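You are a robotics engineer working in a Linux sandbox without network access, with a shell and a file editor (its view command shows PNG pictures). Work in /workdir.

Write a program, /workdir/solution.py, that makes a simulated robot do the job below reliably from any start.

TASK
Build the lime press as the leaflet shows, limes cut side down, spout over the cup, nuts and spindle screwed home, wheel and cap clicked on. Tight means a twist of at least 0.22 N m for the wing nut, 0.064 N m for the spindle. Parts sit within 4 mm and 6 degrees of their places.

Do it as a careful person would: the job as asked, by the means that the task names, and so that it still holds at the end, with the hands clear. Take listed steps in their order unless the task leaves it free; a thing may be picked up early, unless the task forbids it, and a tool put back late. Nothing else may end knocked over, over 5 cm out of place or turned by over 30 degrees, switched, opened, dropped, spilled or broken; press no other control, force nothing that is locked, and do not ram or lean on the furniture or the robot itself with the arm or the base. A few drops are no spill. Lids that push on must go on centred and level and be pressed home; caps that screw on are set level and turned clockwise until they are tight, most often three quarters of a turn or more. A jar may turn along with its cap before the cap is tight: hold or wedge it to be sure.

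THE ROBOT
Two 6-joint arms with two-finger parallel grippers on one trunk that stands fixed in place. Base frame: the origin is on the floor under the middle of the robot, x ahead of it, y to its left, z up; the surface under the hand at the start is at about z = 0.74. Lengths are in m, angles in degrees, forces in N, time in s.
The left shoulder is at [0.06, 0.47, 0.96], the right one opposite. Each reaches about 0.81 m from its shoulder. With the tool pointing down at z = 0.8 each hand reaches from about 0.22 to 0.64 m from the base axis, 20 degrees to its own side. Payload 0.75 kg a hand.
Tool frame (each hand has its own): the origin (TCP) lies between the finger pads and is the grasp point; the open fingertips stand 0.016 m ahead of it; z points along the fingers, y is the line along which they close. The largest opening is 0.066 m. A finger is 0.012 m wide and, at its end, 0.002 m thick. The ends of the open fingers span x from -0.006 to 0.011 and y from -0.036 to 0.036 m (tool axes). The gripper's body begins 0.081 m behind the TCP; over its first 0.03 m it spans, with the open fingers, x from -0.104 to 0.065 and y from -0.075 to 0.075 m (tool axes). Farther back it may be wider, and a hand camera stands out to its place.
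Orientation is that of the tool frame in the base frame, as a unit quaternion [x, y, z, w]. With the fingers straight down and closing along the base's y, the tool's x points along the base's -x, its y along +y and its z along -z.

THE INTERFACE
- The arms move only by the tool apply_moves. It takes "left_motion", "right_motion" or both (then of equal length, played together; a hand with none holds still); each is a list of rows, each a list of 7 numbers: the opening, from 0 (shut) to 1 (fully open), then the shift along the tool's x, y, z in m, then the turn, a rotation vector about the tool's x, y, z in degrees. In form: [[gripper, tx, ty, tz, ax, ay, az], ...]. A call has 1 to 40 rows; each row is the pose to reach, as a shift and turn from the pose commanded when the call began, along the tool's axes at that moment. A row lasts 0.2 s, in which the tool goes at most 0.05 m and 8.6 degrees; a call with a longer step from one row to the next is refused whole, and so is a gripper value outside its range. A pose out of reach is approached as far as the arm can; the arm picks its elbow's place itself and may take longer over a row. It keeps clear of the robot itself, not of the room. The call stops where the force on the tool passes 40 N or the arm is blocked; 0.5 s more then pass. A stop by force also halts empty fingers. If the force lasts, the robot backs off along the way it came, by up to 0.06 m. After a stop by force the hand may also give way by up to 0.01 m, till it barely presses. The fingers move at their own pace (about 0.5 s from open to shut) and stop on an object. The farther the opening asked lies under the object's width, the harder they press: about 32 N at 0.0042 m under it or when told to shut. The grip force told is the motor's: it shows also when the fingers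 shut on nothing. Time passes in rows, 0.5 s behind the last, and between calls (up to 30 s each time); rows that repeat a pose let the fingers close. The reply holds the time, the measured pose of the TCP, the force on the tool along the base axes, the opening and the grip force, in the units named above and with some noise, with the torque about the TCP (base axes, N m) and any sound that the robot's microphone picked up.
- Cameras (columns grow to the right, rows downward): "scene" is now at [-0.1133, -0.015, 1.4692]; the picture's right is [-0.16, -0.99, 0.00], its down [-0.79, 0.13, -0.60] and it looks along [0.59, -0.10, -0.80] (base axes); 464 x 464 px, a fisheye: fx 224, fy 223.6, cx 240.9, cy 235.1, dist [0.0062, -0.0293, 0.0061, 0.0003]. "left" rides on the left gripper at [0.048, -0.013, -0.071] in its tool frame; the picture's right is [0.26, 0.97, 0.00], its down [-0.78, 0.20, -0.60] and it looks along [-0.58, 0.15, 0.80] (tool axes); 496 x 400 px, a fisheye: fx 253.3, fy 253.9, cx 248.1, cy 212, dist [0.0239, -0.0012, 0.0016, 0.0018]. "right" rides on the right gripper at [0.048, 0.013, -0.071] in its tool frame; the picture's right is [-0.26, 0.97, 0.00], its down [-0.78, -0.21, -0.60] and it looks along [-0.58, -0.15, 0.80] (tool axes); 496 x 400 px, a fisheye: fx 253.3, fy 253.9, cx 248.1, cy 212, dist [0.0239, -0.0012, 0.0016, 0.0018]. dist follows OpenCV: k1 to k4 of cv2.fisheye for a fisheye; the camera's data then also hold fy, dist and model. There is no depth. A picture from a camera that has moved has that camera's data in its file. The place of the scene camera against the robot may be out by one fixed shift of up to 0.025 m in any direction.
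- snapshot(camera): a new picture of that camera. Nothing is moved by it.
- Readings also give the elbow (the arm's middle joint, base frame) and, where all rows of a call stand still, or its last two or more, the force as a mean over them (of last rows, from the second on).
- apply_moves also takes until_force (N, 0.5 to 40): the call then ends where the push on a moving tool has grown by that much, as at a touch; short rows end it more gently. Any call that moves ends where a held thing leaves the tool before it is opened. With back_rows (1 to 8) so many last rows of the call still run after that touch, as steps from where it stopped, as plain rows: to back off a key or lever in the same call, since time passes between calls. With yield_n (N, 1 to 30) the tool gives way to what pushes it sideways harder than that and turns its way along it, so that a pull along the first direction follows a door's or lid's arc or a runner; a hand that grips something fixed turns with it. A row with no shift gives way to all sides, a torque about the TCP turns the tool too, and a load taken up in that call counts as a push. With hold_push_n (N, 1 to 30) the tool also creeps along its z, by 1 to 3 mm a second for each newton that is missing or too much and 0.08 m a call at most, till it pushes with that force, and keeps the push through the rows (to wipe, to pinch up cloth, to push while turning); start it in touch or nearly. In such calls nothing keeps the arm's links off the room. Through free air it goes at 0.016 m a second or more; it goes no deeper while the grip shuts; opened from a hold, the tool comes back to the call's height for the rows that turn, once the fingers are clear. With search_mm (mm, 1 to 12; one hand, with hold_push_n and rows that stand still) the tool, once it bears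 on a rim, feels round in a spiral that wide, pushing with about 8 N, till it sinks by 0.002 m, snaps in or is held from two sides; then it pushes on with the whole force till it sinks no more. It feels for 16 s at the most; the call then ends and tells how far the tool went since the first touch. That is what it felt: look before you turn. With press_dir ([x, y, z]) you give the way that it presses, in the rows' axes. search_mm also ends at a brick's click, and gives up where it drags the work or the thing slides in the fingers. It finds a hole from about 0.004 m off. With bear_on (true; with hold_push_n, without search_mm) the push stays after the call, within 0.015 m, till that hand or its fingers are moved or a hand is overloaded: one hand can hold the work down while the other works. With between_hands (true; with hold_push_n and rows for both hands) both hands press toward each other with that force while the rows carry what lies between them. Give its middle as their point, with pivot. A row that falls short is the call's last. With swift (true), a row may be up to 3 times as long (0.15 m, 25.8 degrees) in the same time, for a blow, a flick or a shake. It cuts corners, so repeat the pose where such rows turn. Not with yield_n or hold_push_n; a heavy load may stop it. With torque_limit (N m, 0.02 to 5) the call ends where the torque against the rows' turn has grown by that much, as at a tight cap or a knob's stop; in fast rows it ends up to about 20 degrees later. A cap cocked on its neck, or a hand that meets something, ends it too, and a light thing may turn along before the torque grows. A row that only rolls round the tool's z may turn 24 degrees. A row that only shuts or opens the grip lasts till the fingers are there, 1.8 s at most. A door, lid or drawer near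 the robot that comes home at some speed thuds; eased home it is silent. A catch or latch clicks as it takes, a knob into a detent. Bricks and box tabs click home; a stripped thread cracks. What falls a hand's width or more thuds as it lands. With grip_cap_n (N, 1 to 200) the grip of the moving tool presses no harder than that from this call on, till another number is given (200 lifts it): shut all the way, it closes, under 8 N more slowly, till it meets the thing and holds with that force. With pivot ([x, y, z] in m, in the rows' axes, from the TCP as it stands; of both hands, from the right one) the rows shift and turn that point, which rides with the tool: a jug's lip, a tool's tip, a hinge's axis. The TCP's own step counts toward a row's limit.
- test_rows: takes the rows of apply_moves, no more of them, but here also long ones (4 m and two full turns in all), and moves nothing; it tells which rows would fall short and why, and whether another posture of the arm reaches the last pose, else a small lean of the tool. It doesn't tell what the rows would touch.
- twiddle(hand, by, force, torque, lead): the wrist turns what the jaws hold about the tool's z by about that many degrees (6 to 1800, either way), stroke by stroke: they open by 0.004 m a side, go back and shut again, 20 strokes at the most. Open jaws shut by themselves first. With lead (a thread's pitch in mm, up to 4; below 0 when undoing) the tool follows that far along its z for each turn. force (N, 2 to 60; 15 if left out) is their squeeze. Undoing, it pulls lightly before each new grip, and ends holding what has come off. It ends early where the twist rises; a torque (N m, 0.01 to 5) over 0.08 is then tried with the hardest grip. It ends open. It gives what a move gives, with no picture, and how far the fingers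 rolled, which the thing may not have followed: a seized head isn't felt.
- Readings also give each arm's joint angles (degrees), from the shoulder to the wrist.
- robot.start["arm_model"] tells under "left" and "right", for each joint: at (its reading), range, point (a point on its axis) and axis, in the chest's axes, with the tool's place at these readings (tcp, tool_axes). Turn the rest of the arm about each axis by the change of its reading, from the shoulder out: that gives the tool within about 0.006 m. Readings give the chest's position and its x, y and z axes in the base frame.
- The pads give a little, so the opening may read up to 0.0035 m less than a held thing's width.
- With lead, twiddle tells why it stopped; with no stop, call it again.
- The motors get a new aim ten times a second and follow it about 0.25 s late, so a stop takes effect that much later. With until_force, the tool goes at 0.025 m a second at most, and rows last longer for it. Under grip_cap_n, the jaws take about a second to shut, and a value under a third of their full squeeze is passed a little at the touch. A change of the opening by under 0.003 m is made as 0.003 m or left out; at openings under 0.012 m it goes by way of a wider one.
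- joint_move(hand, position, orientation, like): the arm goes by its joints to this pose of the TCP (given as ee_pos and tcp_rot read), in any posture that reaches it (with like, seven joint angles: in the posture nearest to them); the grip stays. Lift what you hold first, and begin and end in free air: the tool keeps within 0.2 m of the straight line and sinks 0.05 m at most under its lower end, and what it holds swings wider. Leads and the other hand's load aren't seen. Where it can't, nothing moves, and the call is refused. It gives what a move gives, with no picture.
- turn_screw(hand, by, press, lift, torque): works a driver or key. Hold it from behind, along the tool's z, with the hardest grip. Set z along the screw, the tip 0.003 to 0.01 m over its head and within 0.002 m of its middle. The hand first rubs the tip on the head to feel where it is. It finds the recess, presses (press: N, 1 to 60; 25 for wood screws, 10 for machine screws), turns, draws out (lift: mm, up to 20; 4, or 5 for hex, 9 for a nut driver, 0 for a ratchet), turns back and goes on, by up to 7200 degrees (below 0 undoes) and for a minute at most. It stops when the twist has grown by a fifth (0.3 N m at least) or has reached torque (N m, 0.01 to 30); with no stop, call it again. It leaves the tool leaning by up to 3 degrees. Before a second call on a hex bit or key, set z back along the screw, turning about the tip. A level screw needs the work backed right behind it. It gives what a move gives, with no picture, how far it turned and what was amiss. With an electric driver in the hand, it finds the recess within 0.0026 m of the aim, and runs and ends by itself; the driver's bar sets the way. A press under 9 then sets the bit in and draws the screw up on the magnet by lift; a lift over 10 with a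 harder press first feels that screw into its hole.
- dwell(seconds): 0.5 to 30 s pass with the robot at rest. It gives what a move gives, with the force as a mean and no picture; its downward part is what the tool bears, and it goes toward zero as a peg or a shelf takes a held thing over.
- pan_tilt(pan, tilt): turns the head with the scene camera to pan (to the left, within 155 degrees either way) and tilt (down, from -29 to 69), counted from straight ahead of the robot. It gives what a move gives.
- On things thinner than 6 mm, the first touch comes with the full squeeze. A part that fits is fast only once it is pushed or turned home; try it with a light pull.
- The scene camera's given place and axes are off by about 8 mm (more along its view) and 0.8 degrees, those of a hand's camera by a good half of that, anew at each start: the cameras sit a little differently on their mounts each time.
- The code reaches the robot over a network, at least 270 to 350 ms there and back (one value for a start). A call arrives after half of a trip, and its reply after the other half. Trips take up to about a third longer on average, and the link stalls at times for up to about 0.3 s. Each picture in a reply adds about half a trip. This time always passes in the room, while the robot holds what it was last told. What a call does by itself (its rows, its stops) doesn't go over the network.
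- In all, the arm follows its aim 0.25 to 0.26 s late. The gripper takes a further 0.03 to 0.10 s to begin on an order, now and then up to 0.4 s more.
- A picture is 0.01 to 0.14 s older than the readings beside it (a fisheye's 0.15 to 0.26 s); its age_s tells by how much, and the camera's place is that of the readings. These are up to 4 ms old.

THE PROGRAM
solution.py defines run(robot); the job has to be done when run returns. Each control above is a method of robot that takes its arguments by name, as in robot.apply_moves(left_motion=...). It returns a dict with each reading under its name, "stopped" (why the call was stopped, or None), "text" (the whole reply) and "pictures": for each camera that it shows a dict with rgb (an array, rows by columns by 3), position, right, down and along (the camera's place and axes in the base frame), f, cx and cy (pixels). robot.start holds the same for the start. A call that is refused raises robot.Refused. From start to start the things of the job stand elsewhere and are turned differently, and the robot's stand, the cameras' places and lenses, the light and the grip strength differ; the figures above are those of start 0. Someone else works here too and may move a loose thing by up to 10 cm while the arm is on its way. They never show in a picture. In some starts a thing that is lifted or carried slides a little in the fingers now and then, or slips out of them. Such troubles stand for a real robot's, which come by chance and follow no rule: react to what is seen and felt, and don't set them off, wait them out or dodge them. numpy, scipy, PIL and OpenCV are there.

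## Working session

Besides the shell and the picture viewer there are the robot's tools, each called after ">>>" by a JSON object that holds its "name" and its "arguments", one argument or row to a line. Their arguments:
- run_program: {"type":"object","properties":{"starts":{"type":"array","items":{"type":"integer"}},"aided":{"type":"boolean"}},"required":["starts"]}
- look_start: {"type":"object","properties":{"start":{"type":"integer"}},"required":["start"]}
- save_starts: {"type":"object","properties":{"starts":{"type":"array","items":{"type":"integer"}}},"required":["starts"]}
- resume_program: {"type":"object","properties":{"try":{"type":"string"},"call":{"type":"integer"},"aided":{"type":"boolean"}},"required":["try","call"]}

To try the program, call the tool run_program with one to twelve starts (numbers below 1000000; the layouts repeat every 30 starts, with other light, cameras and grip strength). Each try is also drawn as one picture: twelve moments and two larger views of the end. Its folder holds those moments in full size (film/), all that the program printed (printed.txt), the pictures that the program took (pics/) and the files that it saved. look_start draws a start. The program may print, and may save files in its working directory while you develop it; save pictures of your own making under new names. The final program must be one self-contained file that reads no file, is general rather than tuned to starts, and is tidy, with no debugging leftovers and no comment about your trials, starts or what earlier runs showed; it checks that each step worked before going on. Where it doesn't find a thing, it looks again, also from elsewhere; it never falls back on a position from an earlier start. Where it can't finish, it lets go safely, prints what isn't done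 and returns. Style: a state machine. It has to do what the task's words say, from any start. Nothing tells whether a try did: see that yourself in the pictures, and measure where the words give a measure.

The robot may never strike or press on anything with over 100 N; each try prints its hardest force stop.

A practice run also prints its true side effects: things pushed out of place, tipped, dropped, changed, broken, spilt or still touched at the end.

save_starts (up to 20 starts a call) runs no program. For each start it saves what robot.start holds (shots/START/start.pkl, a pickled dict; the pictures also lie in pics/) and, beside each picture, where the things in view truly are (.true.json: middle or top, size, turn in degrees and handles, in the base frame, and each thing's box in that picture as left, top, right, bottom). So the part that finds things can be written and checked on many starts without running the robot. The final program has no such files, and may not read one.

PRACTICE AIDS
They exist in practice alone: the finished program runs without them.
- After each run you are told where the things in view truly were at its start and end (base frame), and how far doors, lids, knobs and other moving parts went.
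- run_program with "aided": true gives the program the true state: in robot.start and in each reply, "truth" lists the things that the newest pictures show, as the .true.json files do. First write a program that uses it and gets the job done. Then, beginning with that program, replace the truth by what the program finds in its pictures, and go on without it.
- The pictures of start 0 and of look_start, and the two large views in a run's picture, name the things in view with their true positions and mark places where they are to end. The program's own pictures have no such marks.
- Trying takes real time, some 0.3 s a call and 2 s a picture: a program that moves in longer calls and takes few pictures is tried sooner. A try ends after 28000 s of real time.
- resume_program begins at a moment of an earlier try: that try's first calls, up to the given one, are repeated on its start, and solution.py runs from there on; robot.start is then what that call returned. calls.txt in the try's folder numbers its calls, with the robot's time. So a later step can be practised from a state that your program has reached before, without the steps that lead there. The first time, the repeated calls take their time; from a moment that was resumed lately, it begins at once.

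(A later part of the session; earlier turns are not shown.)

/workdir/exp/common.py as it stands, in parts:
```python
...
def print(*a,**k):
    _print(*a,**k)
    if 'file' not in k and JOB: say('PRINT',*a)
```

```bash
cd /workdir && cat src/60_plan.py exp/x1.py exp/common.py exp/full.py
```

```text
# ---------------------------------------------------------------- keeping clear

def skin(sections, spacing):
    """Points (m) on a solid given in mm by its cross-sections: z, least and most x, least and most y."""
    sections, points = np.array(sections, float), []
    for z in np.linspace(sections[0, 0], sections[-1, 0], int(np.ptp(sections[:, 0]) / spacing) + 2):
        x0, x1, y0, y1 = (np.interp(-z, -sections[:, 0], column) for column in sections[:, 1:].T)
        xs, ys = (np.linspace(low, high, int((high - low) / 9) + 2) for low, high in ((x0, x1), (y0, y1)))
        points += [(x, y, z) for x in xs for y in ys if z == sections[0, 0] or x in (x0, x1) or y in (y0, y1)]
    return np.array(points) * MM


FINGER = skin([(16, -1.3, 9, 0, 2.3), (-36, -21, 23, 5, 25), (-50, -26, 28, 6, 26), (-70, -23, 23, 6, 26)], 6)
GRIPPER = np.concatenate([skin(sections, 12) for sections in (
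    [(-70, -26, 26, -80, 80), (-104, -26, 26, -80, 80)], [(-68, 30, 62, -27, 27), (-82, 30, 70, -27, 27)],
    [(-91, -95, -30, -27, 27), (-108, -109, -30, -27, 27), (-135, -111, -30, -27, 27)],
    [(-128, -38, 38, -38, 38), (-210, -38, 38, -38, 38)])])
MARGINS = np.array([0, 2, 4, 7, 11, 18])
TALLEST_LOOSE = 0.045
MAP_CORNER, MAP_SIZE = np.array([0, -0.85]), (960, 1800)


def hand_points(opening):
    finger = FINGER + [0, opening / 2, 0]
    return np.concatenate([finger, finger * [1, -1, 1], GRIPPER])


def map_cells(points):
    return tuple(np.clip((points[..., k] - MAP_CORNER[k]) / MM + 0.5, 0, MAP_SIZE[k] - 1).astype(np.int32)
                 for k in range(2))


def height_map(things):
    """The height of the things over the table in cells of a millimetre, in steps of a tenth."""
    heights = np.zeros(MAP_SIZE, np.int16)
    for thing in things:
        points = np.concatenate([thing.points, carry(thing.frame, thing.kind.edge_points)])
        own, cells = np.zeros_like(heights), map_cells(points)
        np.maximum.at(own, cells, ((points[:, 2] - TABLE) / MM * 10).astype(np.int16))
        window = tuple(slice(max(cell.min() - 35, 0), cell.max() + 35) for cell in cells)
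        kernel = np.ones((int(3 * thing.kind.spacing / MM) | 1,) * 2, np.uint8)
        heights[window] = np.maximum(heights[window], cv2.morphologyEx(own[window], cv2.MORPH_CLOSE, kernel))
    return heights


def widened(image, by):
    return cv2.dilate(image, cv2.getStructuringElement(cv2.MORPH_ELLIPSE, (2 * by + 1, 2 * by + 1)))


class Terrain:
    """What stands on the table and the robot's own trunk, as height maps widened by several margins."""

    def __init__(self, things, arms):
        heights = height_map(things)
        heights[:175] = np.maximum(heights[:175], 1050)
        for arm in arms:
            cv2.circle(heights, tuple(int(cell) for cell in map_cells(arm.shoulder)[::-1]), 110, 2700, -1)
        self.maps = [heights]
        for step in np.diff(MARGINS):
            self.maps.append(widened(self.maps[-1], int(step)))

    def gaps(self, points, level=0):
        """How high points are over what lies under them."""
        return points[..., 2] - TABLE - self.maps[level][map_cells(points)] * (MM / 10)

    def room(self, arm, q, points):
        """The widest margin (mm) that points riding on the tool have in each posture, or -1."""
        elbow, wrist, _, tools = chain(arm.shoulder, q)
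        along, across = np.array(list(itertools.product(np.linspace(0, 0.6, 8), (-0.025, 0, 0.025)))).T[..., None]
        sideways = unit(np.cross(elbow - wrist, Z))
        forearm = wrist[:, None] + along * (elbow - wrist)[:, None] + across * sideways[:, None] - 0.05 * Z
        room = np.full(len(q), -1)
        for first in range(0, len(q), 1000):
            left = np.arange(first, min(first + 1000, len(q)))
            left = left[self.gaps(forearm[left], -1).min(1) > 0]
            placed = carry(tools[left].astype(np.float32), points).astype(np.float32)
            for level, margin in enumerate(MARGINS):
                clear = self.gaps(placed, level).min(1, initial=1) > -1.2 * MM
                left, placed = left[clear], placed[clear]
                room[left] = margin
        return room


def raised(arm, q, height):
    """The posture with the tool at a height, drawn toward the shoulder as far as the reach demands."""
    tool = arm.tool_at(q)
    tool[2, 3] = max(height, tool[2, 3])
    wrist = tool[:3, 3] - HAND * tool[:3, 2] - arm.shoulder
    most = np.sqrt(max(max(WRIST_REACH, length(chain(arm.shoulder, q)[1] - arm.shoulder)) ** 2 - wrist[2] ** 2, 0))
    tool[:2, 3] -= unit(wrist[:2]) * max(length(wrist[:2]) - most, 0)
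    up = arm.solve(tool)
    up[5] = q[5] + wrap(up[5] - q[5])
    return np.clip(up, np.minimum(JOINT_LOW, q), np.maximum(JOINT_HIGH, q))


def joint_line(arm, start, end, step=0.028):
    """Postures between two, the first left out."""
    tools = arm.tool_at(np.linspace(start, end, 9))
    way = length(np.diff(tools[:, :3, 3], axis=0)).sum()
    swing = length(rotation_vector(np.swapaxes(tools[:-1, :3, :3], 1, 2) @ tools[1:, :3, :3])).sum()
    return np.linspace(start, end, int(max(way / step, swing / (7 * DEG))) + 2)[1:]


def route(arm, start, goal, terrain, points):
    """Postures that take points riding on the tool up, over whatever is in the way, and down to a goal."""
    heights = [arm.tool_at(q)[2, 3] for q in (start, goal)]
    for level in max(heights) + np.array([0, 0.025, 0.05, 0.08, 0.11, 0.15, 0.19, 0.24, 0.3]):
        up, down = ([raised(arm, q, z) for z in np.linspace(low, level, int((level - low) / 0.025) + 2)]
                    for q, low in zip((start, goal), heights))
        if np.isnan([up[-1], down[-1]]).any():
            break
        across = joint_line(arm, up[-1], down[-1], 0.015)
        swept_points = carry(arm.tool_at(across), points)
        lowest = terrain.gaps(swept_points, -1).min()
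        if len(across) > 5:
            lowest = min(lowest, swept_points[..., 2].min() - TABLE - TALLEST_LOOSE)
        if lowest > 14 * MM and terrain.room(arm, np.array([*up[1:], *across, *down[1:]]), points).min() >= 0:
            rise, fall = (leg[1:] if level > low + 2 * MM else [] for leg, low in zip((up, down), heights))
            return np.array([*rise, *rise[-1:], *joint_line(arm, up[-1], down[-1]), *fall[::-1], goal])
    raise Failed(f"the {arm.side} arm has no free way")


# ---------------------------------------------------------------- planning transfers

FINGER_GAP, TIGHT_GAP, RELEASE_GAP = 7 * MM, 3.5 * MM, 2 * MM


def opening_for(grasp, gap=FINGER_GAP):
    return min(grasp.width + 2 * gap, FULL_OPENING)


def posture_cost(arm, tools, rise):
    """How awkward it is for an arm to come down by a height onto tool poses."""
    q, above_q = arm.solve(tools), arm.solve(shifted(tools, rise * Z))
    margin = np.minimum(joint_margin(q), joint_margin(above_q)) / DEG
    lean = angle_between(tools[..., :3, 2], -Z) / DEG
    cost = (np.maximum(20 - margin, 0) / 10) ** 2 + (lean / 40) ** 2 + (q[..., 3] / 1.5) ** 2 + (q[..., 5] / 4) ** 2
    return q, np.where(margin > 2, cost, np.inf)


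def grasp_costs(arm, name, frames, terrain, gap=TIGHT_GAP, rise=0.04):
    """For each frame of a part and each grasp, the least cost over the part's symmetries, and that symmetry."""
    grasps = GRASPS[name]
    tools = frames[:, None, None] @ symmetries(name)[:, None] @ np.array([grasp.tool for grasp in grasps])
    costs = np.full(tools.shape[:3], np.inf)
    slant = np.abs(tools[..., 2, 1])
    usable = (tools[..., 2, 2] < -0.45) & (slant < np.where(np.arange(len(frames)) == 0, 0.75, 0.1)[:, None, None])
    for index, grasp in enumerate(grasps):
        chosen = usable[:, :, index]
        q, cost = posture_cost(arm, tools[:, :, index][chosen], rise)
        able = np.isfinite(cost)
        room = terrain.room(arm, q[able], hand_points(opening_for(grasp, gap)))
        cost[able] += np.where(room < 0, np.inf, 16 / (room + 2.0))
        costs[:, :, index][chosen] = cost + grasp.cost + (slant[:, :, index][chosen] / 0.3) ** 2
    return costs.min(1), costs.argmin(1)


def staging_frames(thing, arms, taken, area):
    """Ways to put a thing down for a while: where both arms reach, near the building arm, and near the thing."""
    kind, taken = thing.kind, taken.copy()
    (x0, x1), (y0, y1) = map_cells(area)
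    taken[:x0] = taken[x1:] = taken[:, :y0] = taken[:, y1:] = True
    free = cv2.distanceTransform((~taken).astype(np.uint8), cv2.DIST_L2, 3) * MM
    spots = np.array(list(itertools.product(*[np.arange(low, high, 0.02) for low, high in area.T])))
    shapes = []
    for rest in kind.rests[thing.name == "spindle":]:
        sweep = 2 * np.pi / (len(symmetries(thing.name)) if rest[2, 2] > 0.99 else 1)
        shapes += [kind.resting(turn(Z, yaw) @ rest, np.zeros(2))
                   for yaw in np.arange(0, sweep - DEG, min(sweep / 12, 30 * DEG) if sweep > 1 else 1)]
    shapes, shifts = np.array(shapes), np.column_stack([spots, np.zeros(len(spots))])
    outlines = carry(shapes, kind.points[::len(kind.points) // 120 + 1])
    spare = np.array([free[map_cells(outline + shifts[:, None])].min(1) for outline in outlines])
    roomiest = np.where(spare.max(0) > 0.013, np.minimum(spare.max(0), 0.04), -np.inf)
    reach = np.array([length(spots - arm.shoulder[:2]) for arm in arms])
    away, chosen = length(spots - thing.middle[:2]), set()
    for rank, count in ((reach.max(0), 7), (np.abs(reach[0] - 0.42) + 0.3 * away, 4),
                        (away + np.maximum(reach.min(0) - 0.5, 0), 3)):
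        rank = rank - 1.5 * roomiest
        for _ in range(count):
            chosen.add(index := rank.argmin())
            rank[length(spots - spots[index]) < 0.03] += 1
    frames = [shifted(shape, shifts[index]) for index in chosen for shape in shapes[spare[:, index] > 0.013]]
    return np.array(frames).reshape(-1, 4, 4)


@dataclass
class Transfer:
    """One arm takes a thing by a grasp and puts it down; the turns pick among the thing's symmetries."""
    arm: Arm
    thing: Thing
    grasp: Grasp
    start_turn: np.ndarray
    goal: np.ndarray = None
    seat: Seat = None
    end_turn: np.ndarray = None


def plan_transfer(thing, seat, base, arms, terrain, staging, mishaps, at_once=True):
    """The first of the cheapest transfers that bring a thing to its seat, by way of staging frames if need be."""
    name, grasps, turns = thing.name, GRASPS[thing.name], symmetries(thing.name)
    frames = np.concatenate([thing.frame[None], staging])
    seating = np.array([grasp.seating for grasp in grasps])
    goal = seat.on(base)
    last, last_turn = grasp_costs(arms[0], name, shifted(goal, Z * seat.release * MM)[None], terrain, RELEASE_GAP,
                                  (25 + seat.entry - seat.release) * MM)
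    last = last[0] + seating if at_once else seating
    costs, best_turns = zip(*[grasp_costs(arm, name, frames, terrain) for arm in arms])
    for arm, cost in zip(arms, costs):
        cost += [3 * mishaps[arm, grasp] for grasp in grasps]
    direct = costs[0] + last
    remaining = direct.min(1)
    moves = np.array([(cost[:, None] + cost).min(-1) for cost in costs]) + 5
    moves += 2 * length(frames[:, None, :3, 3] - frames[:, :3, 3])
    moves[:, :, 0] = np.inf
    for _ in range(2):
        remaining = np.minimum(remaining, (moves + remaining).min((0, 2)))
    first = moves[:, 0] + remaining
    if at_once and direct[0].min() <= first.min() and np.isfinite(direct[0].min()):
        g = direct[0].argmin()
        return Transfer(arms[0], thing, grasps[g], turns[best_turns[0][0, g]], None, seat, turns[last_turn[0, g]])
    if not np.isfinite(first.min()):
        raise Failed(f"no hand can bring the {name} to its place")
    a, f = np.unravel_index(first.argmin(), first.shape)
    g = (costs[a][0] + costs[a][f]).argmin()
    return Transfer(arms[a], thing, grasps[g], turns[best_turns[a][0, g]], frames[f] @ turns[best_turns[a][f, g]])


def plan_put_down(transfer, terrain, frames):
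    """The transfer that sets a thing, held as it is, on the handiest of some frames."""
    arm, name = transfer.arm, transfer.thing.name
    costs, turns = (table[:, GRASPS[name].index(transfer.grasp)] for table in grasp_costs(arm, name, frames, terrain))
    best = (costs + 10 * length(frames[:, :3, 3] - arm.tool[:3, 3])).argmin()
    if not np.isfinite(costs[best]):
        raise Failed(f"there is no place to put the {name} down")
    return Transfer(arm, transfer.thing, transfer.grasp, transfer.start_turn, frames[best] @ symmetries(name)[turns[best]])


# ---------------------------------------------------------------- planning where the base stands

ROD_HOLD = 168


def base_awkwardness(frames, arm):
    """How far the building arm is from easy reach of a base; infinite where it can't work on it."""
    spots = carry(frames, np.array([(0, 0, 0), (0, -POST_SPAN, 0), (0, POST_SPAN, 0), (CUP_AHEAD, 0, 0)]) * MM)
    reach = length(spots[..., :2] - arm.shoulder[:2])
    spare = np.minimum(np.array([0.515, 0.53, 0.53, 0.57]) - reach, reach - 0.27).min(-1)
    return np.where(spare > 0, (np.maximum(0.05 - spare, 0) / 0.02) ** 2, np.inf)


def slide(start, end, count=12):
    """Frames of the base on its way over the table."""
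    share = np.linspace(0, 1, count)
    swing = wrap(bearing(end[:3, 0]) - bearing(start[:3, 0]))
    return pose(start[:3, 3] + share[:, None] * (end - start)[:3, 3], turn(Z, share * swing) @ start[:3, :3])


def swept(frames, points):
    """Which points the base's plate passes over on its way, with a margin that grows along it."""
    corners = np.array(rounded(BASE_OUTLINE, 25))[::3] * MM
    normals = unit(np.roll(corners, -1, 0) - corners)[:, ::-1] * [1, -1]
    inside = np.zeros(len(points), bool)
    for back, margin in zip(inverse(frames), np.linspace(4 * MM, 18 * MM, len(frames))):
        inside |= (carry(back, points)[:, :2] @ normals.T - (corners * normals).sum(1)).max(1) < margin
    return inside


def swept_cells(frames):
    cells = np.argwhere(np.ones((MAP_SIZE[0] // 4, MAP_SIZE[1] // 4))) * 4 * MM + MAP_CORNER + 2 * MM
    inside = swept(frames, np.column_stack([cells, np.full(len(cells), TABLE)]))
    return np.kron(inside.reshape(MAP_SIZE[0] // 4, -1), np.ones((4, 4), bool))


def rod_holds(frames, arms, terrain):
    """The cost, and for each arm the tool's pose in the base's frame, of the best two-handed hold along a way."""
    options = []
    for arm in arms:
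        holds = np.array([pose((0, y * MM, 0)) @ grasp.tool for y in POSTS
                          for grasp in pinches((0, 0, ROD_HOLD), 7.6, 8, (35, 45, 55), yaws=range(0, 360, 15))])
        q, cost = posture_cost(arm, frames[::len(frames) // 4, None] @ holds, 0.045)
        cost = cost.max(0)
        for index in np.flatnonzero(np.isfinite(cost)):
            if terrain.room(arm, q[:, index], hand_points(0.03)).min() < MARGINS[-2]:
                cost[index] = np.inf
        options.append([(cost[index], holds[index]) for index in np.argsort(cost)[:12] if np.isfinite(cost[index])])
    hand = hand_points(0.03)[::6]
    for (a, first), (b, second) in sorted(itertools.product(*options), key=lambda pair: pair[0][0] + pair[1][0]):
        if length(carry(first, hand)[:, None] - carry(second, hand)).min() > 0.035:
            return a + b, (first, second)
    return np.inf, None


def plan_drag(base, things, arms, area):
    """Frames that take the base to where the left arm can build on it, with the least to clear out of the way."""
    grid = np.array(list(itertools.product(np.arange(0.28, 0.6, 0.015), np.arange(0, 0.4, 0.015),
                                           np.arange(-90, 91, 10) * DEG)))
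    ends = pose(np.column_stack([grid[:, :2], np.full(len(grid), base.frame[2, 3])]),
                turn(Z, grid[:, 2]) @ base.frame[:3, :3])
    rods = carry(ends, np.array([(0, y, 0) for y in POSTS]) * MM)
    stretch = np.maximum(length(rods[..., :2] - arms[1].shoulder[:2]).min(1) - 0.67, 0)
    crowding = np.maximum(0.115 - rods[..., 1].min(1), 0)
    cost = (base_awkwardness(ends, arms[0]) + (stretch / 0.025) ** 2 + (crowding / 0.025) ** 2
            + 12 * length(grid[:, :2] - base.frame[:2, 3]) + 1.5 * grid[:, 2] ** 2)
    cost[carry(ends, base.kind.corners[::9])[..., 0].min(1) < area[0, 0] - 0.005] = np.inf
    others = [thing for thing in things if thing is not base]
    outlines = [thing.points[::len(thing.points) // 150 + 1] for thing in others]
    owners = np.repeat(np.arange(len(others)), [len(outline) for outline in outlines])
    tolls = np.array([np.inf if thing.name in FIXTURES else 2 for thing in others])
    tried = [index for index in np.argsort(cost)[:500] if np.isfinite(cost[index])]
    for index in tried:
        cost[index] += tolls[np.unique(owners[swept(slide(base.frame, ends[index]), np.concatenate(outlines))])].sum()
    terrain = Terrain([thing for thing in others if thing.name in FIXTURES], arms)
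    for index in sorted(tried, key=lambda index: cost[index])[:40]:
        frames = slide(base.frame, ends[index])
        if np.isfinite(cost[index]) and rod_holds(frames, arms, terrain)[0] < 9:
            return frames
    raise Failed("there is no way to bring the base within reach")
def height(job):
    return carry(inverse(job.base.frame),job.transfer.thing.frame[:3,3])[2]*1e3
def note(job,tag,arm):
    m=np.array(arm.reply[arm.side+'_moment']);say('NOTE',tag,f'h{height(job):.1f} q6={arm.motor[5]/DEG:.1f} lag{(arm.aim-arm.motor)[5]/DEG:.2f} Mz{m[2]:.2f} Fz{arm.force[2]:.1f} op{arm.opening*1e3:.1f}',(arm.reply['stopped'] or '')[:60],sounds(arm)[1 if arm.reply['stopped'] else 0:] or '')
def sink(job,arm,most,force=8,step=3):
    t=arm.tool
    for d in np.arange(step,most+step,step):
        job.touch(arm,shifted(t,-d*MM*Z),0.0015,rest=1)
        if arm.force[2]>force or arm.tool[2,3]-t[2,3]+d*MM>3.5*MM: break
    note(job,'sunk',arm)
def screw(job):
    arm,thing,seat=job.transfer.arm,job.held,job.transfer.seat;nut=thing.name=='nut'
    sink(job,arm,14 if nut else 40)
    job.look_past_held(arm);note(job,'looked',arm)
    hold=GRASPS[thing.name][0].tool;top=hold[2,3]
    if not nut and angle_between(arm.tool[:3,2],-Z)>5*DEG:
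        if height(job)>176:
            t=arm.tool;c=thing.frame[:3,3]
            for sweep in (90,70,50,30):
                q=arm.solve(np.array([pose(c)@pose(axes=turn(Z,-a*DEG))@pose(-c)@shifted(t,-(1.5+a/90)*MM*Z) for a in np.arange(5,sweep+1,5)]))
                if joint_margin(q).min()>0 and job.terrain(*job.named('crossbar')).room(arm,q,hand_points(arm.opening)).min()>=0: job.move(arm,q,free=False);break
            note(job,f'swung {sweep}',arm)
        job.let_go(arm,8*MM,0.05);v=[arm.look()]
        refit(thing,v,job.things,freedom(3,4,8,0));note(job,'free',arm)
        axes=pointing_down(np.arange(0,360,10)*DEG);ts=pose(thing.frame[:3,3]+top*Z,axes);q=arm.solve(ts);t=ts[np.nanargmin(np.abs(q[:,5]+100*DEG))]
        arm.grip=.5;job.travel(arm,shifted(t,.03*Z));v=[arm.look()];job.track_press(v,freedom(4,2,.5,1));refit(thing,v,job.things,freedom(3,2,4,0))
        t[:3,3]=carry(thing.frame,top*Z);job.ease(arm,t,[20,4,0],1*MM,0.004);arm.set_opening(0)
        job.held=thing;job.in_hand=job.gripped=inverse(arm.tool)@thing.frame;note(job,'regripped',arm)
        sink(job,arm,40)
    wide=0.05 if nut else 0.024;limit=0.25 if nut else 0.09;first=True;tight=False
    for stroke in range(34 if nut else 16):
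        sweep=180*DEG if nut else 280*DEG
        sweep=min(sweep,max(135*DEG-arm.motor[5],10*DEG)) if first else sweep
        slow=height(job)<183.2 if nut else height(job)<150
        n=max(1,int(round(sweep/DEG/45))) if slow else 1
        for k in range(n):
            tight=arm.roll(sweep/n,(6 if slow else 20)*DEG,torque_limit=limit);thing.frame=arm.tool@job.in_hand;note(job,f'stroke {stroke}.{k}',arm)
            if tight: break
        if tight:
            for lim in ((0.35,) if nut else (0.12,)):
                arm.roll(30*DEG,2*DEG,torque_limit=lim);thing.frame=arm.tool@job.in_hand;note(job,f'again {lim}',arm)
            break
        first=False;job.held=None;arm.set_opening(wide)
        back=-180*DEG if nut else -140*DEG-arm.motor[5]
        if arm.motor[5]+back>-168*DEG: arm.roll(back,22*DEG)
        v=[arm.look()];job.track_press(v,freedom(2,1.5,.4,.5));refit(thing,v,job.things,freedom(1.5,3,1.5,6 if nut else 0));note(job,'seen',arm)
        t=pose(thing.frame[:3,3]+top*Z,swung(arm.tool[:3,:3],-Z));job.go(arm,t,0.002,rest=1)
        arm.set_opening(0);job.held=thing;job.in_hand=job.gripped=inverse(arm.tool)@thing.frame
        if stroke<2: job.touch(arm,shifted(t,-1.5*MM*Z))
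    job.held=None;arm.set_opening(wide);job.go(arm,shifted(arm.tool,.03*Z),.01)
    v=[arm.look()];job.travel(arm,job.beside(arm,arm.tool,.005));v.append(arm.look());job.track_press(v,freedom(2,1.5,.4,.5));refit(thing,v,job.things,freedom(1.5,3,1.5,6));note(job,'end',arm)
    thing.seat=seat
    if not nut:
        for s,dz in zip(SEATS[-3:],(0,61,77)): s.place=(0,0,height(job)+dz)
    return job.choose
def click(job):
    arm,thing,seat=job.transfer.arm,job.held,job.transfer.seat
    sink(job,arm,seat.entry,force=9)
    job.look_past_held(arm);note(job,'looked',arm)
    job.let_go(arm,4*MM,0.03);v=[arm.look()];refit(thing,v,job.things,freedom(2,4,2,0));note(job,'free',arm)
    wheel=thing.name=='wheel';top=(16 if wheel else 17.8)+16
    t=pose(thing.frame[:3,3]+top*MM*Z,swung(arm.tool[:3,:3],-Z))@pose((-3.2*MM,0,0))
    arm.set_opening(0.013 if wheel else 0);job.ease(arm,t,[14,3],.7*MM)
    for d in np.arange(0,20,2):
        job.touch(arm,shifted(t,-d*MM*Z),rest=1);note(job,f'press {d}',arm)
        if arm.force[2]>30: break
    job.go(arm,shifted(t,.02*Z));arm.set_opening(.066);v=[arm.look()];job.travel(arm,job.beside(arm,arm.tool,.005));v.append(arm.look());refit(thing,v,job.things,freedom(1.5,3,1.5,0));note(job,'end',arm)
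    thing.seat=seat
    return job.choose
Job.screw=screw;Job.click=click
_insert=Job.insert
def insert(job):
    global HOPS
    name=job.held.name;all_=HOPS
    if name not in('nut','spindle','wheel','cap'): return _insert(job)
    HOPS=all_[:4]
    try: return _insert(job)
    except Failed as e:
        if "go in" not in str(e): raise
        say('NOTE blocked at entry');return job.screw if name in('nut','spindle') else job.click
    finally: HOPS=all_
Job.insert=insert
def run(robot):
    job,state,cfg=begin(robot)
    drive(job,state,lambda job,state:job.troubles>cfg.get('troubles',99))
    print('clock',job.arms[0].reply['clock'],'calls',job.robot.n,'cpu',round(time.process_time()),'real',round(time.time()-T0))
# ---- practice harness
import dev,time,pickle,os,json,traceback
np.set_printoptions(precision=1,suppress=True,linewidth=200)
T0=time.time();TR=open('trace.txt','w');JOB=None;FITS=open('fits.pkl','wb')
def say(*a):
    r=JOB.robot;print(f'{r.n} {max(x.reply["clock"] for x in JOB.arms):.0f}s/{time.time()-T0:.0f}',*a,file=TR,flush=True)
def sounds(arm):
    return [l for l in arm.reply['text'].split('\n') if l and not l.startswith(('left','right','clock','chest','head','stops so'))]
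_look=Arm.look
def look(arm):
    v=_look(arm);v.n=JOB.robot.n;return v
Arm.look=look
_refit=refit
def refit(thing,views,others,*spread,**kw):
    f0=thing.frame;t0=time.process_time();s=_refit(thing,views,others,*spread,**kw);T=views[-1].tool
    d=carry(thing.frame,thing.kind.middle)-carry(f0,thing.kind.middle);r=rotation_vector(thing.frame[:3,:3]@f0[:3,:3].T)
    held=thing is JOB.held
    say('   fit','HELD' if held else '',thing.name,[v.n for v in views],f'{s:.2f}',T[:3,:3].T@d*1e3,T[:3,:3].T@r/DEG,f'{time.process_time()-t0:.1f}s')
    pickle.dump(dict(name=thing.name,held=held,views=[(v.n,v.frame,v.tool,v.opening,v.arm.side,v.arm.mount) for v in views],start=f0,frame=thing.frame,score=s,spread=spread,others=[(o.name,o.frame) for o in others if o is not thing]),FITS);FITS.flush()
    return s
_follow=Arm.follow
def follow(arm,path,rest=1,free=True,**kw):
    st=_follow(arm,path,rest,free,**kw);g=arm.tool_at(np.asarray(path)[-1]);e=inverse(g)@arm.tool
    say('  ',arm.side[0],len(path),'' if free else 'TOUCH',g[:3,3]*1e3,'err',e[:3,3]*1e3,rotation_vector(e[:3,:3])/DEG,'F',arm.force,f'op{arm.opening*1e3:.1f}',st or '',sounds(arm) or '')
    return st
Arm.follow=follow
_open=Arm.set_opening
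def set_opening(arm,w,*a,**kw):
    t=arm.tool;_open(arm,w,*a,**kw);say('  ',arm.side[0],f'open {w*1e3:.1f} -> {arm.opening*1e3:.1f} sq{arm.squeeze:.0f} moved',(inverse(t)@arm.tool)[:3,3]*1e3,sounds(arm) or '')
Arm.set_opening=set_opening
def dump(job,state):
    class Pk(pickle.Pickler):
        def persistent_id(s,o):
            if o is job.robot: return 'robot'
            if isinstance(o,Seat): return ('seat',SEATS.index(o))
            if isinstance(o,Grasp): return next(('grasp',k,g.index(o)) for k,g in GRASPS.items() if o in g)
            if isinstance(o,(Arm,Thing,Transfer,Grasp,View,Lost,Failed)): return None
        def reducer_override(s,o):
            if isinstance(o,type) and o.__name__ in ('Arm','Thing','Transfer','Grasp','View'): return (dev.klass,(o.__name__,))
            return NotImplemented
    d={k:v for k,v in job.__dict__.items() if k not in('views','trouble') and not callable(v)}
    Pk(open(f'ck_{job.robot.n}.pkl','wb')).dump((state.__name__ if state else None,d))
def restore(job,f):
    dev.CLASSES.update(Arm=Arm,Thing=Thing,Transfer=Transfer,Grasp=Grasp,View=View)
    class Un(pickle.Unpickler):
        def persistent_load(s,p): return job.robot if p=='robot' else SEATS[p[1]] if p[0]=='seat' else GRASPS[p[1]][p[2]]
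    name,d=Un(open(f,'rb')).load();job.__dict__.update(d)
    if 'clock' in job.robot.start:
        for a in job.arms: a.take_reading(job.robot.start)
    return getattr(job,name) if name else None
def begin(robot):
    global JOB
    cfg=json.load(open('/workdir/tmp/cfg.json'));robot=dev.Log(robot)
    if cfg.get('resume'):
        d=dev.rundir(cfg['resume'][0]);n=cfg['resume'][1]
        s0=pickle.load(open('/workdir/shots/0/start.pkl','rb'))
        now=robot.start;robot.start=s0;JOB=Job(robot);robot.start=now;robot.n=n
        state=restore(JOB,f'{d}/ck_{n}.pkl')
        return JOB,getattr(JOB,cfg['state']) if 'state' in cfg else state,cfg
    JOB=Job(robot);return JOB,JOB.survey,cfg
def drive(job,state,stop=lambda job,state:False):
    while state and not stop(job,state):
        t=job.transfer;t0=time.process_time()
        say('STATE',state.__name__,*((t.arm.side,t.thing.name,'seat' if t.seat else 'stage',f'w{t.grasp.width*1e3:.0f} lean{angle_between(t.grasp.tool[:3,2],-Z)/DEG:.0f}') if t and state.__name__ not in('choose','drag','locate','search') else ()))
        try: name=state.__name__;state=job.step(state)
        except Exception: print(traceback.format_exc());say(traceback.format_exc());return None
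        if name in('locate',): say([(t.name,round(t.score,2)) for t in job.things if t.score<.33],'missing',job.missing())
        if name=='check' and state.__name__=='choose':
            off=inverse(t.seat.on(job.base)@t.end_turn)@t.thing.frame;say('CHECK',t.thing.name,off[:3,3]*1e3,rotation_vector(off[:3,:3])/DEG,bool(t.thing.seat))
        dump(job,state)
    return state
_print=print
def print(*a,**k):
    _print(*a,**k)
    if 'file' not in k and JOB: say('PRINT',*a)
def run(robot):
    job,state,cfg=begin(robot)
    def stop(job,state):
        return state.__name__==cfg.get('at','insert') and job.transfer.thing.name==cfg.get('until') or job.troubles>cfg.get('troubles',99)
    drive(job,state,stop)
    print('clock',job.arms[0].reply['clock'],'calls',job.robot.n,'cpu',round(time.process_time()),'real',round(time.time()-T0))
```

```bash
cd /workdir && cat fitview.py | head -50; python3 fitview.py 025 999,1010 spindle 0.14 p; ls runs/025_start0 | head -30; ls runs/025_start0/pics | tail -50 | head -20; grep -n -E "^(9[67][0-9]|101[5-9]) " runs/025_start0/calls.txt | cut -c1-400 | head -20
```

```text
"""python3 fitview.py RUN n1,n2,.. [name] [width_m] : pictures with fitted overlay (fit whose last view is n)"""
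import sys,pickle,cv2,numpy as np,off,press as P
from dev import rundir,snaps
def fits(run):
    f=open(rundir(run)+'/fits.pkl','rb');out=[]
    while True:
        try: out.append(pickle.load(f))
        except EOFError: return out
class A: pass
def view(run,rec,S=None):
    n,frame,tool,op,side,mount=rec;S=S or {s['n']:s for s in snaps(run)};s=S[n]
    pic=dict(s['c']);pic['rgb']=cv2.imread(s['file'])[...,::-1];v=P.View(pic);v.frame=frame;v.tool=tool;v.opening=op;a=A();a.mount=mount;a.side=side;v.arm=a;v.n=n;return v
if __name__=='__main__':
    import os;os.system('rm -f /workdir/tmp/a.png')
    run=sys.argv[1];F=fits(run);ims=[];name=sys.argv[3] if len(sys.argv)>3 else None;w=float(sys.argv[4]) if len(sys.argv)>4 else None
    plain=len(sys.argv)>5
    for n in map(int,sys.argv[2].split(',')):
        n=min({v[0] for f in F for v in f['views']},key=lambda k:abs(k-n))
        fs=[f for f in F if n in [v[0] for v in f['views']]];fs=[f for f in fs if f['views'][-1][0]==n] or fs
        last={}
        for f in fs: last[f['name'],f['held']]=f
        v=view(run,next(r for r in fs[0]['views'] if r[0]==n));items=[(P.KINDS[f['name']],f['frame']) for f in last.values()]
        c=[P.carry(f['frame'],P.KINDS[f['name']].middle) for f in last.values() if f['name']==name]
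        ims.append(off.overlay(v,items,c[0] if c else None,w,size=500))
        if plain: ims.append(off.overlay(v,[],c[0] if c else None,w,size=500))
    off.tile(ims,3 if not plain else 4)
calls.txt
ck_1005.pkl
ck_1018.pkl
ck_1019.pkl
ck_1020.pkl
ck_1024.pkl
ck_1029.pkl
ck_1039.pkl
ck_1043.pkl
ck_1070.pkl
ck_1075.pkl
ck_1102.pkl
ck_1130.pkl
ck_1131.pkl
ck_532.pkl
ck_543.pkl
ck_551.pkl
ck_561.pkl
ck_571.pkl
ck_575.pkl
ck_584.pkl
ck_604.pkl
ck_608.pkl
ck_618.pkl
ck_625.pkl
ck_638.pkl
ck_650.pkl
ck_654.pkl
ck_664.pkl
ck_671.pkl
856_left.json
856_left.png
865_left.json
865_left.png
875_left.json
875_left.png
884_left.json
884_left.png
891_left.json
891_left.png
893_left.json
893_left.png
896_right.json
896_right.png
898_right.json
898_right.png
907_right.json
907_right.png
915_right.json
915_right.png
960:960 1924.8 s apply_moves
961:961 1930.9 s apply_moves
962:962 1931.2 s snapshot
963:963 1933.2 s apply_moves
964:964 1933.5 s snapshot
965:965 1935.2 s apply_moves
966:966 1937.0 s apply_moves
967:967 1938.6 s apply_moves
968:968 1940.0 s apply_moves
969:969 1941.7 s apply_moves
970:970 1945.3 s apply_moves
971:971 1946.9 s apply_moves
972:972 1948.6 s apply_moves
973:973 1952.9 s apply_moves
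974:974 1953.2 s snapshot
975:975 1957.7 s apply_moves
976:976 1958.0 s snapshot
977:977 1965.3 s apply_moves
978:978 1965.6 s snapshot
979:979 1970.0 s apply_moves
```

View /workdir/tmp/a.png

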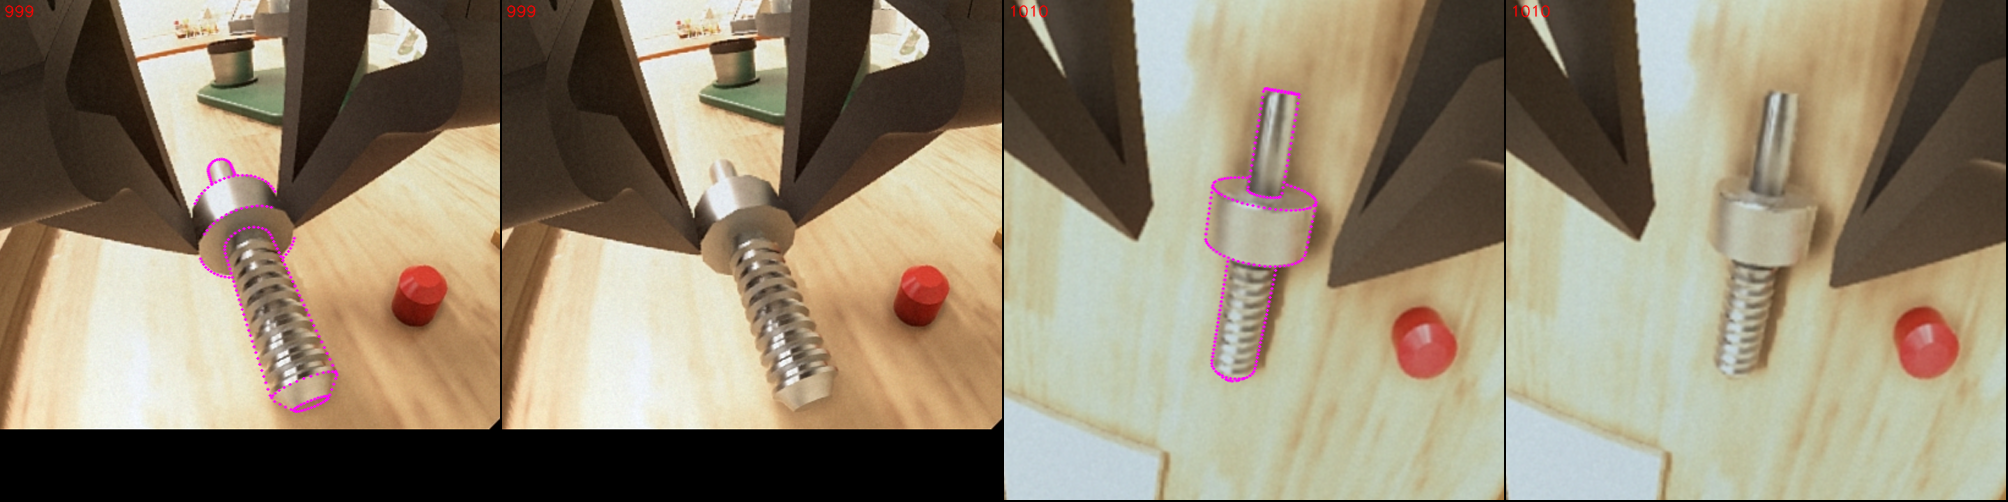

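```bash
cd /workdir && ls runs/025_start0/ | grep -v ck_; ls runs/025_start0/film; ls runs/025_start0/pics | sort -n | tail -70 | grep png | tr '\n' ' '; cat runs/025_start0/printed.txt | tail -20; cat mont.py | head -20
```

```text
calls.txt
film
film.png
fits.pkl
log.pkl
pics
printed.txt
solution.py
trace.txt
00_486s.png
01_568s.png
02_665s.png
03_739s.png
04_873s.png
05_1022s.png
06_1194s.png
07_1396s.png
08_1632s.png
09_1812s.png
10_2117s.png
11_2462s.png
1120_right.png 1123_left.png 1126_right.png 1129_left.png 1131_left.png 1133_left.png 1135_left.png 1138_left.png 1140_left.png 1143_right.png 1145_right.png 1147_right.png 1149_right.png 1151_right.png 1153_right.png 1156_left.png 1159_right.png 1162_left.png 1164_left.png 1166_left.png 1168_left.png 1170_left.png 1173_left.png 1176_right.png 1178_right.png 1180_right.png 1182_right.png 1185_left.png 1188_right.png 1191_left.png 1193_left.png 1195_left.png 1197_left.png 1199_left.png 1201_left.png put_down: the spindle isn't where it should be
insert: the spindle isn't where it should be
not done: spindle, wheel, cap
clock 2462.3 calls 1131 cpu 87 real 1732
import sys,glob,cv2,numpy as np
from dev import snaps
def mont(items,out,cols=3,s=1.25,box=None):
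    ims=[]
    for lab,f in items:
        im=cv2.imread(f) if isinstance(f,str) else f
        if isinstance(f,str) and 'scene' not in f and '/pics/' in f: im=im[::-1,::-1]
        if box: im=im[box[1]:box[3],box[0]:box[2]]
        im=cv2.resize(im,None,fx=s,fy=s,interpolation=cv2.INTER_CUBIC)
        cv2.putText(im,str(lab),(5,20),0,0.6,(0,0,255),2);ims.append(im)
    H=max(i.shape[0] for i in ims);W=max(i.shape[1] for i in ims)
    ims=[np.pad(i,((0,H-i.shape[0]),(0,W-i.shape[1]),(0,0))) for i in ims]
    cols=min(cols,len(ims))
    while len(ims)%cols: ims.append(ims[0]*0)
    cv2.imwrite(out,np.vstack([np.hstack(ims[i:i+cols]) for i in range(0,len(ims),cols)]))
if __name__=='__main__':
    # run ids cols scale [box]
    a=sys.argv;S=snaps(a[1]);it=[]
    for n in a[2].split(','):
        lo,hi=(int(n.split('-')[0]),int(n.split('-')[-1]))
```

```bash
cd /workdir && python3 -c "
import cv2,numpy as np
a=[cv2.imread('runs/025_start0/film/'+f) for f in ('10_2117s.png','11_2462s.png')]
print(a[0].shape)
cv2.imwrite('tmp/b.png',np.hstack(a))
"; sed -n 20,40p mont.py; python3 mont.py 025 1020-1040 4 1; ls -la tmp/*.png | tail -5
```

```text
(400, 640, 3)
        lo,hi=(int(n.split('-')[0]),int(n.split('-')[-1]))
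        it+=[(s['n'],s['file']) for s in S if lo<=s['n']<=hi]
    mont(it,'tmp/a.png',int(a[3]),float(a[4]),box=tuple(map(int,a[5].split(','))) if len(a)>5 else None)
-rw-r--r-- 1 agent agent 4603086 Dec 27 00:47 tmp/m0.png
-rw-r--r-- 1 agent agent 4625339 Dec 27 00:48 tmp/m1.png
-rw-r--r-- 1 agent agent 4571063 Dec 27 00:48 tmp/m2.png
-rw-r--r-- 1 agent agent 3025831 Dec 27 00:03 tmp/m3.png
-rw-r--r-- 1 agent agent 2917273 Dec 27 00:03 tmp/m4.png
```

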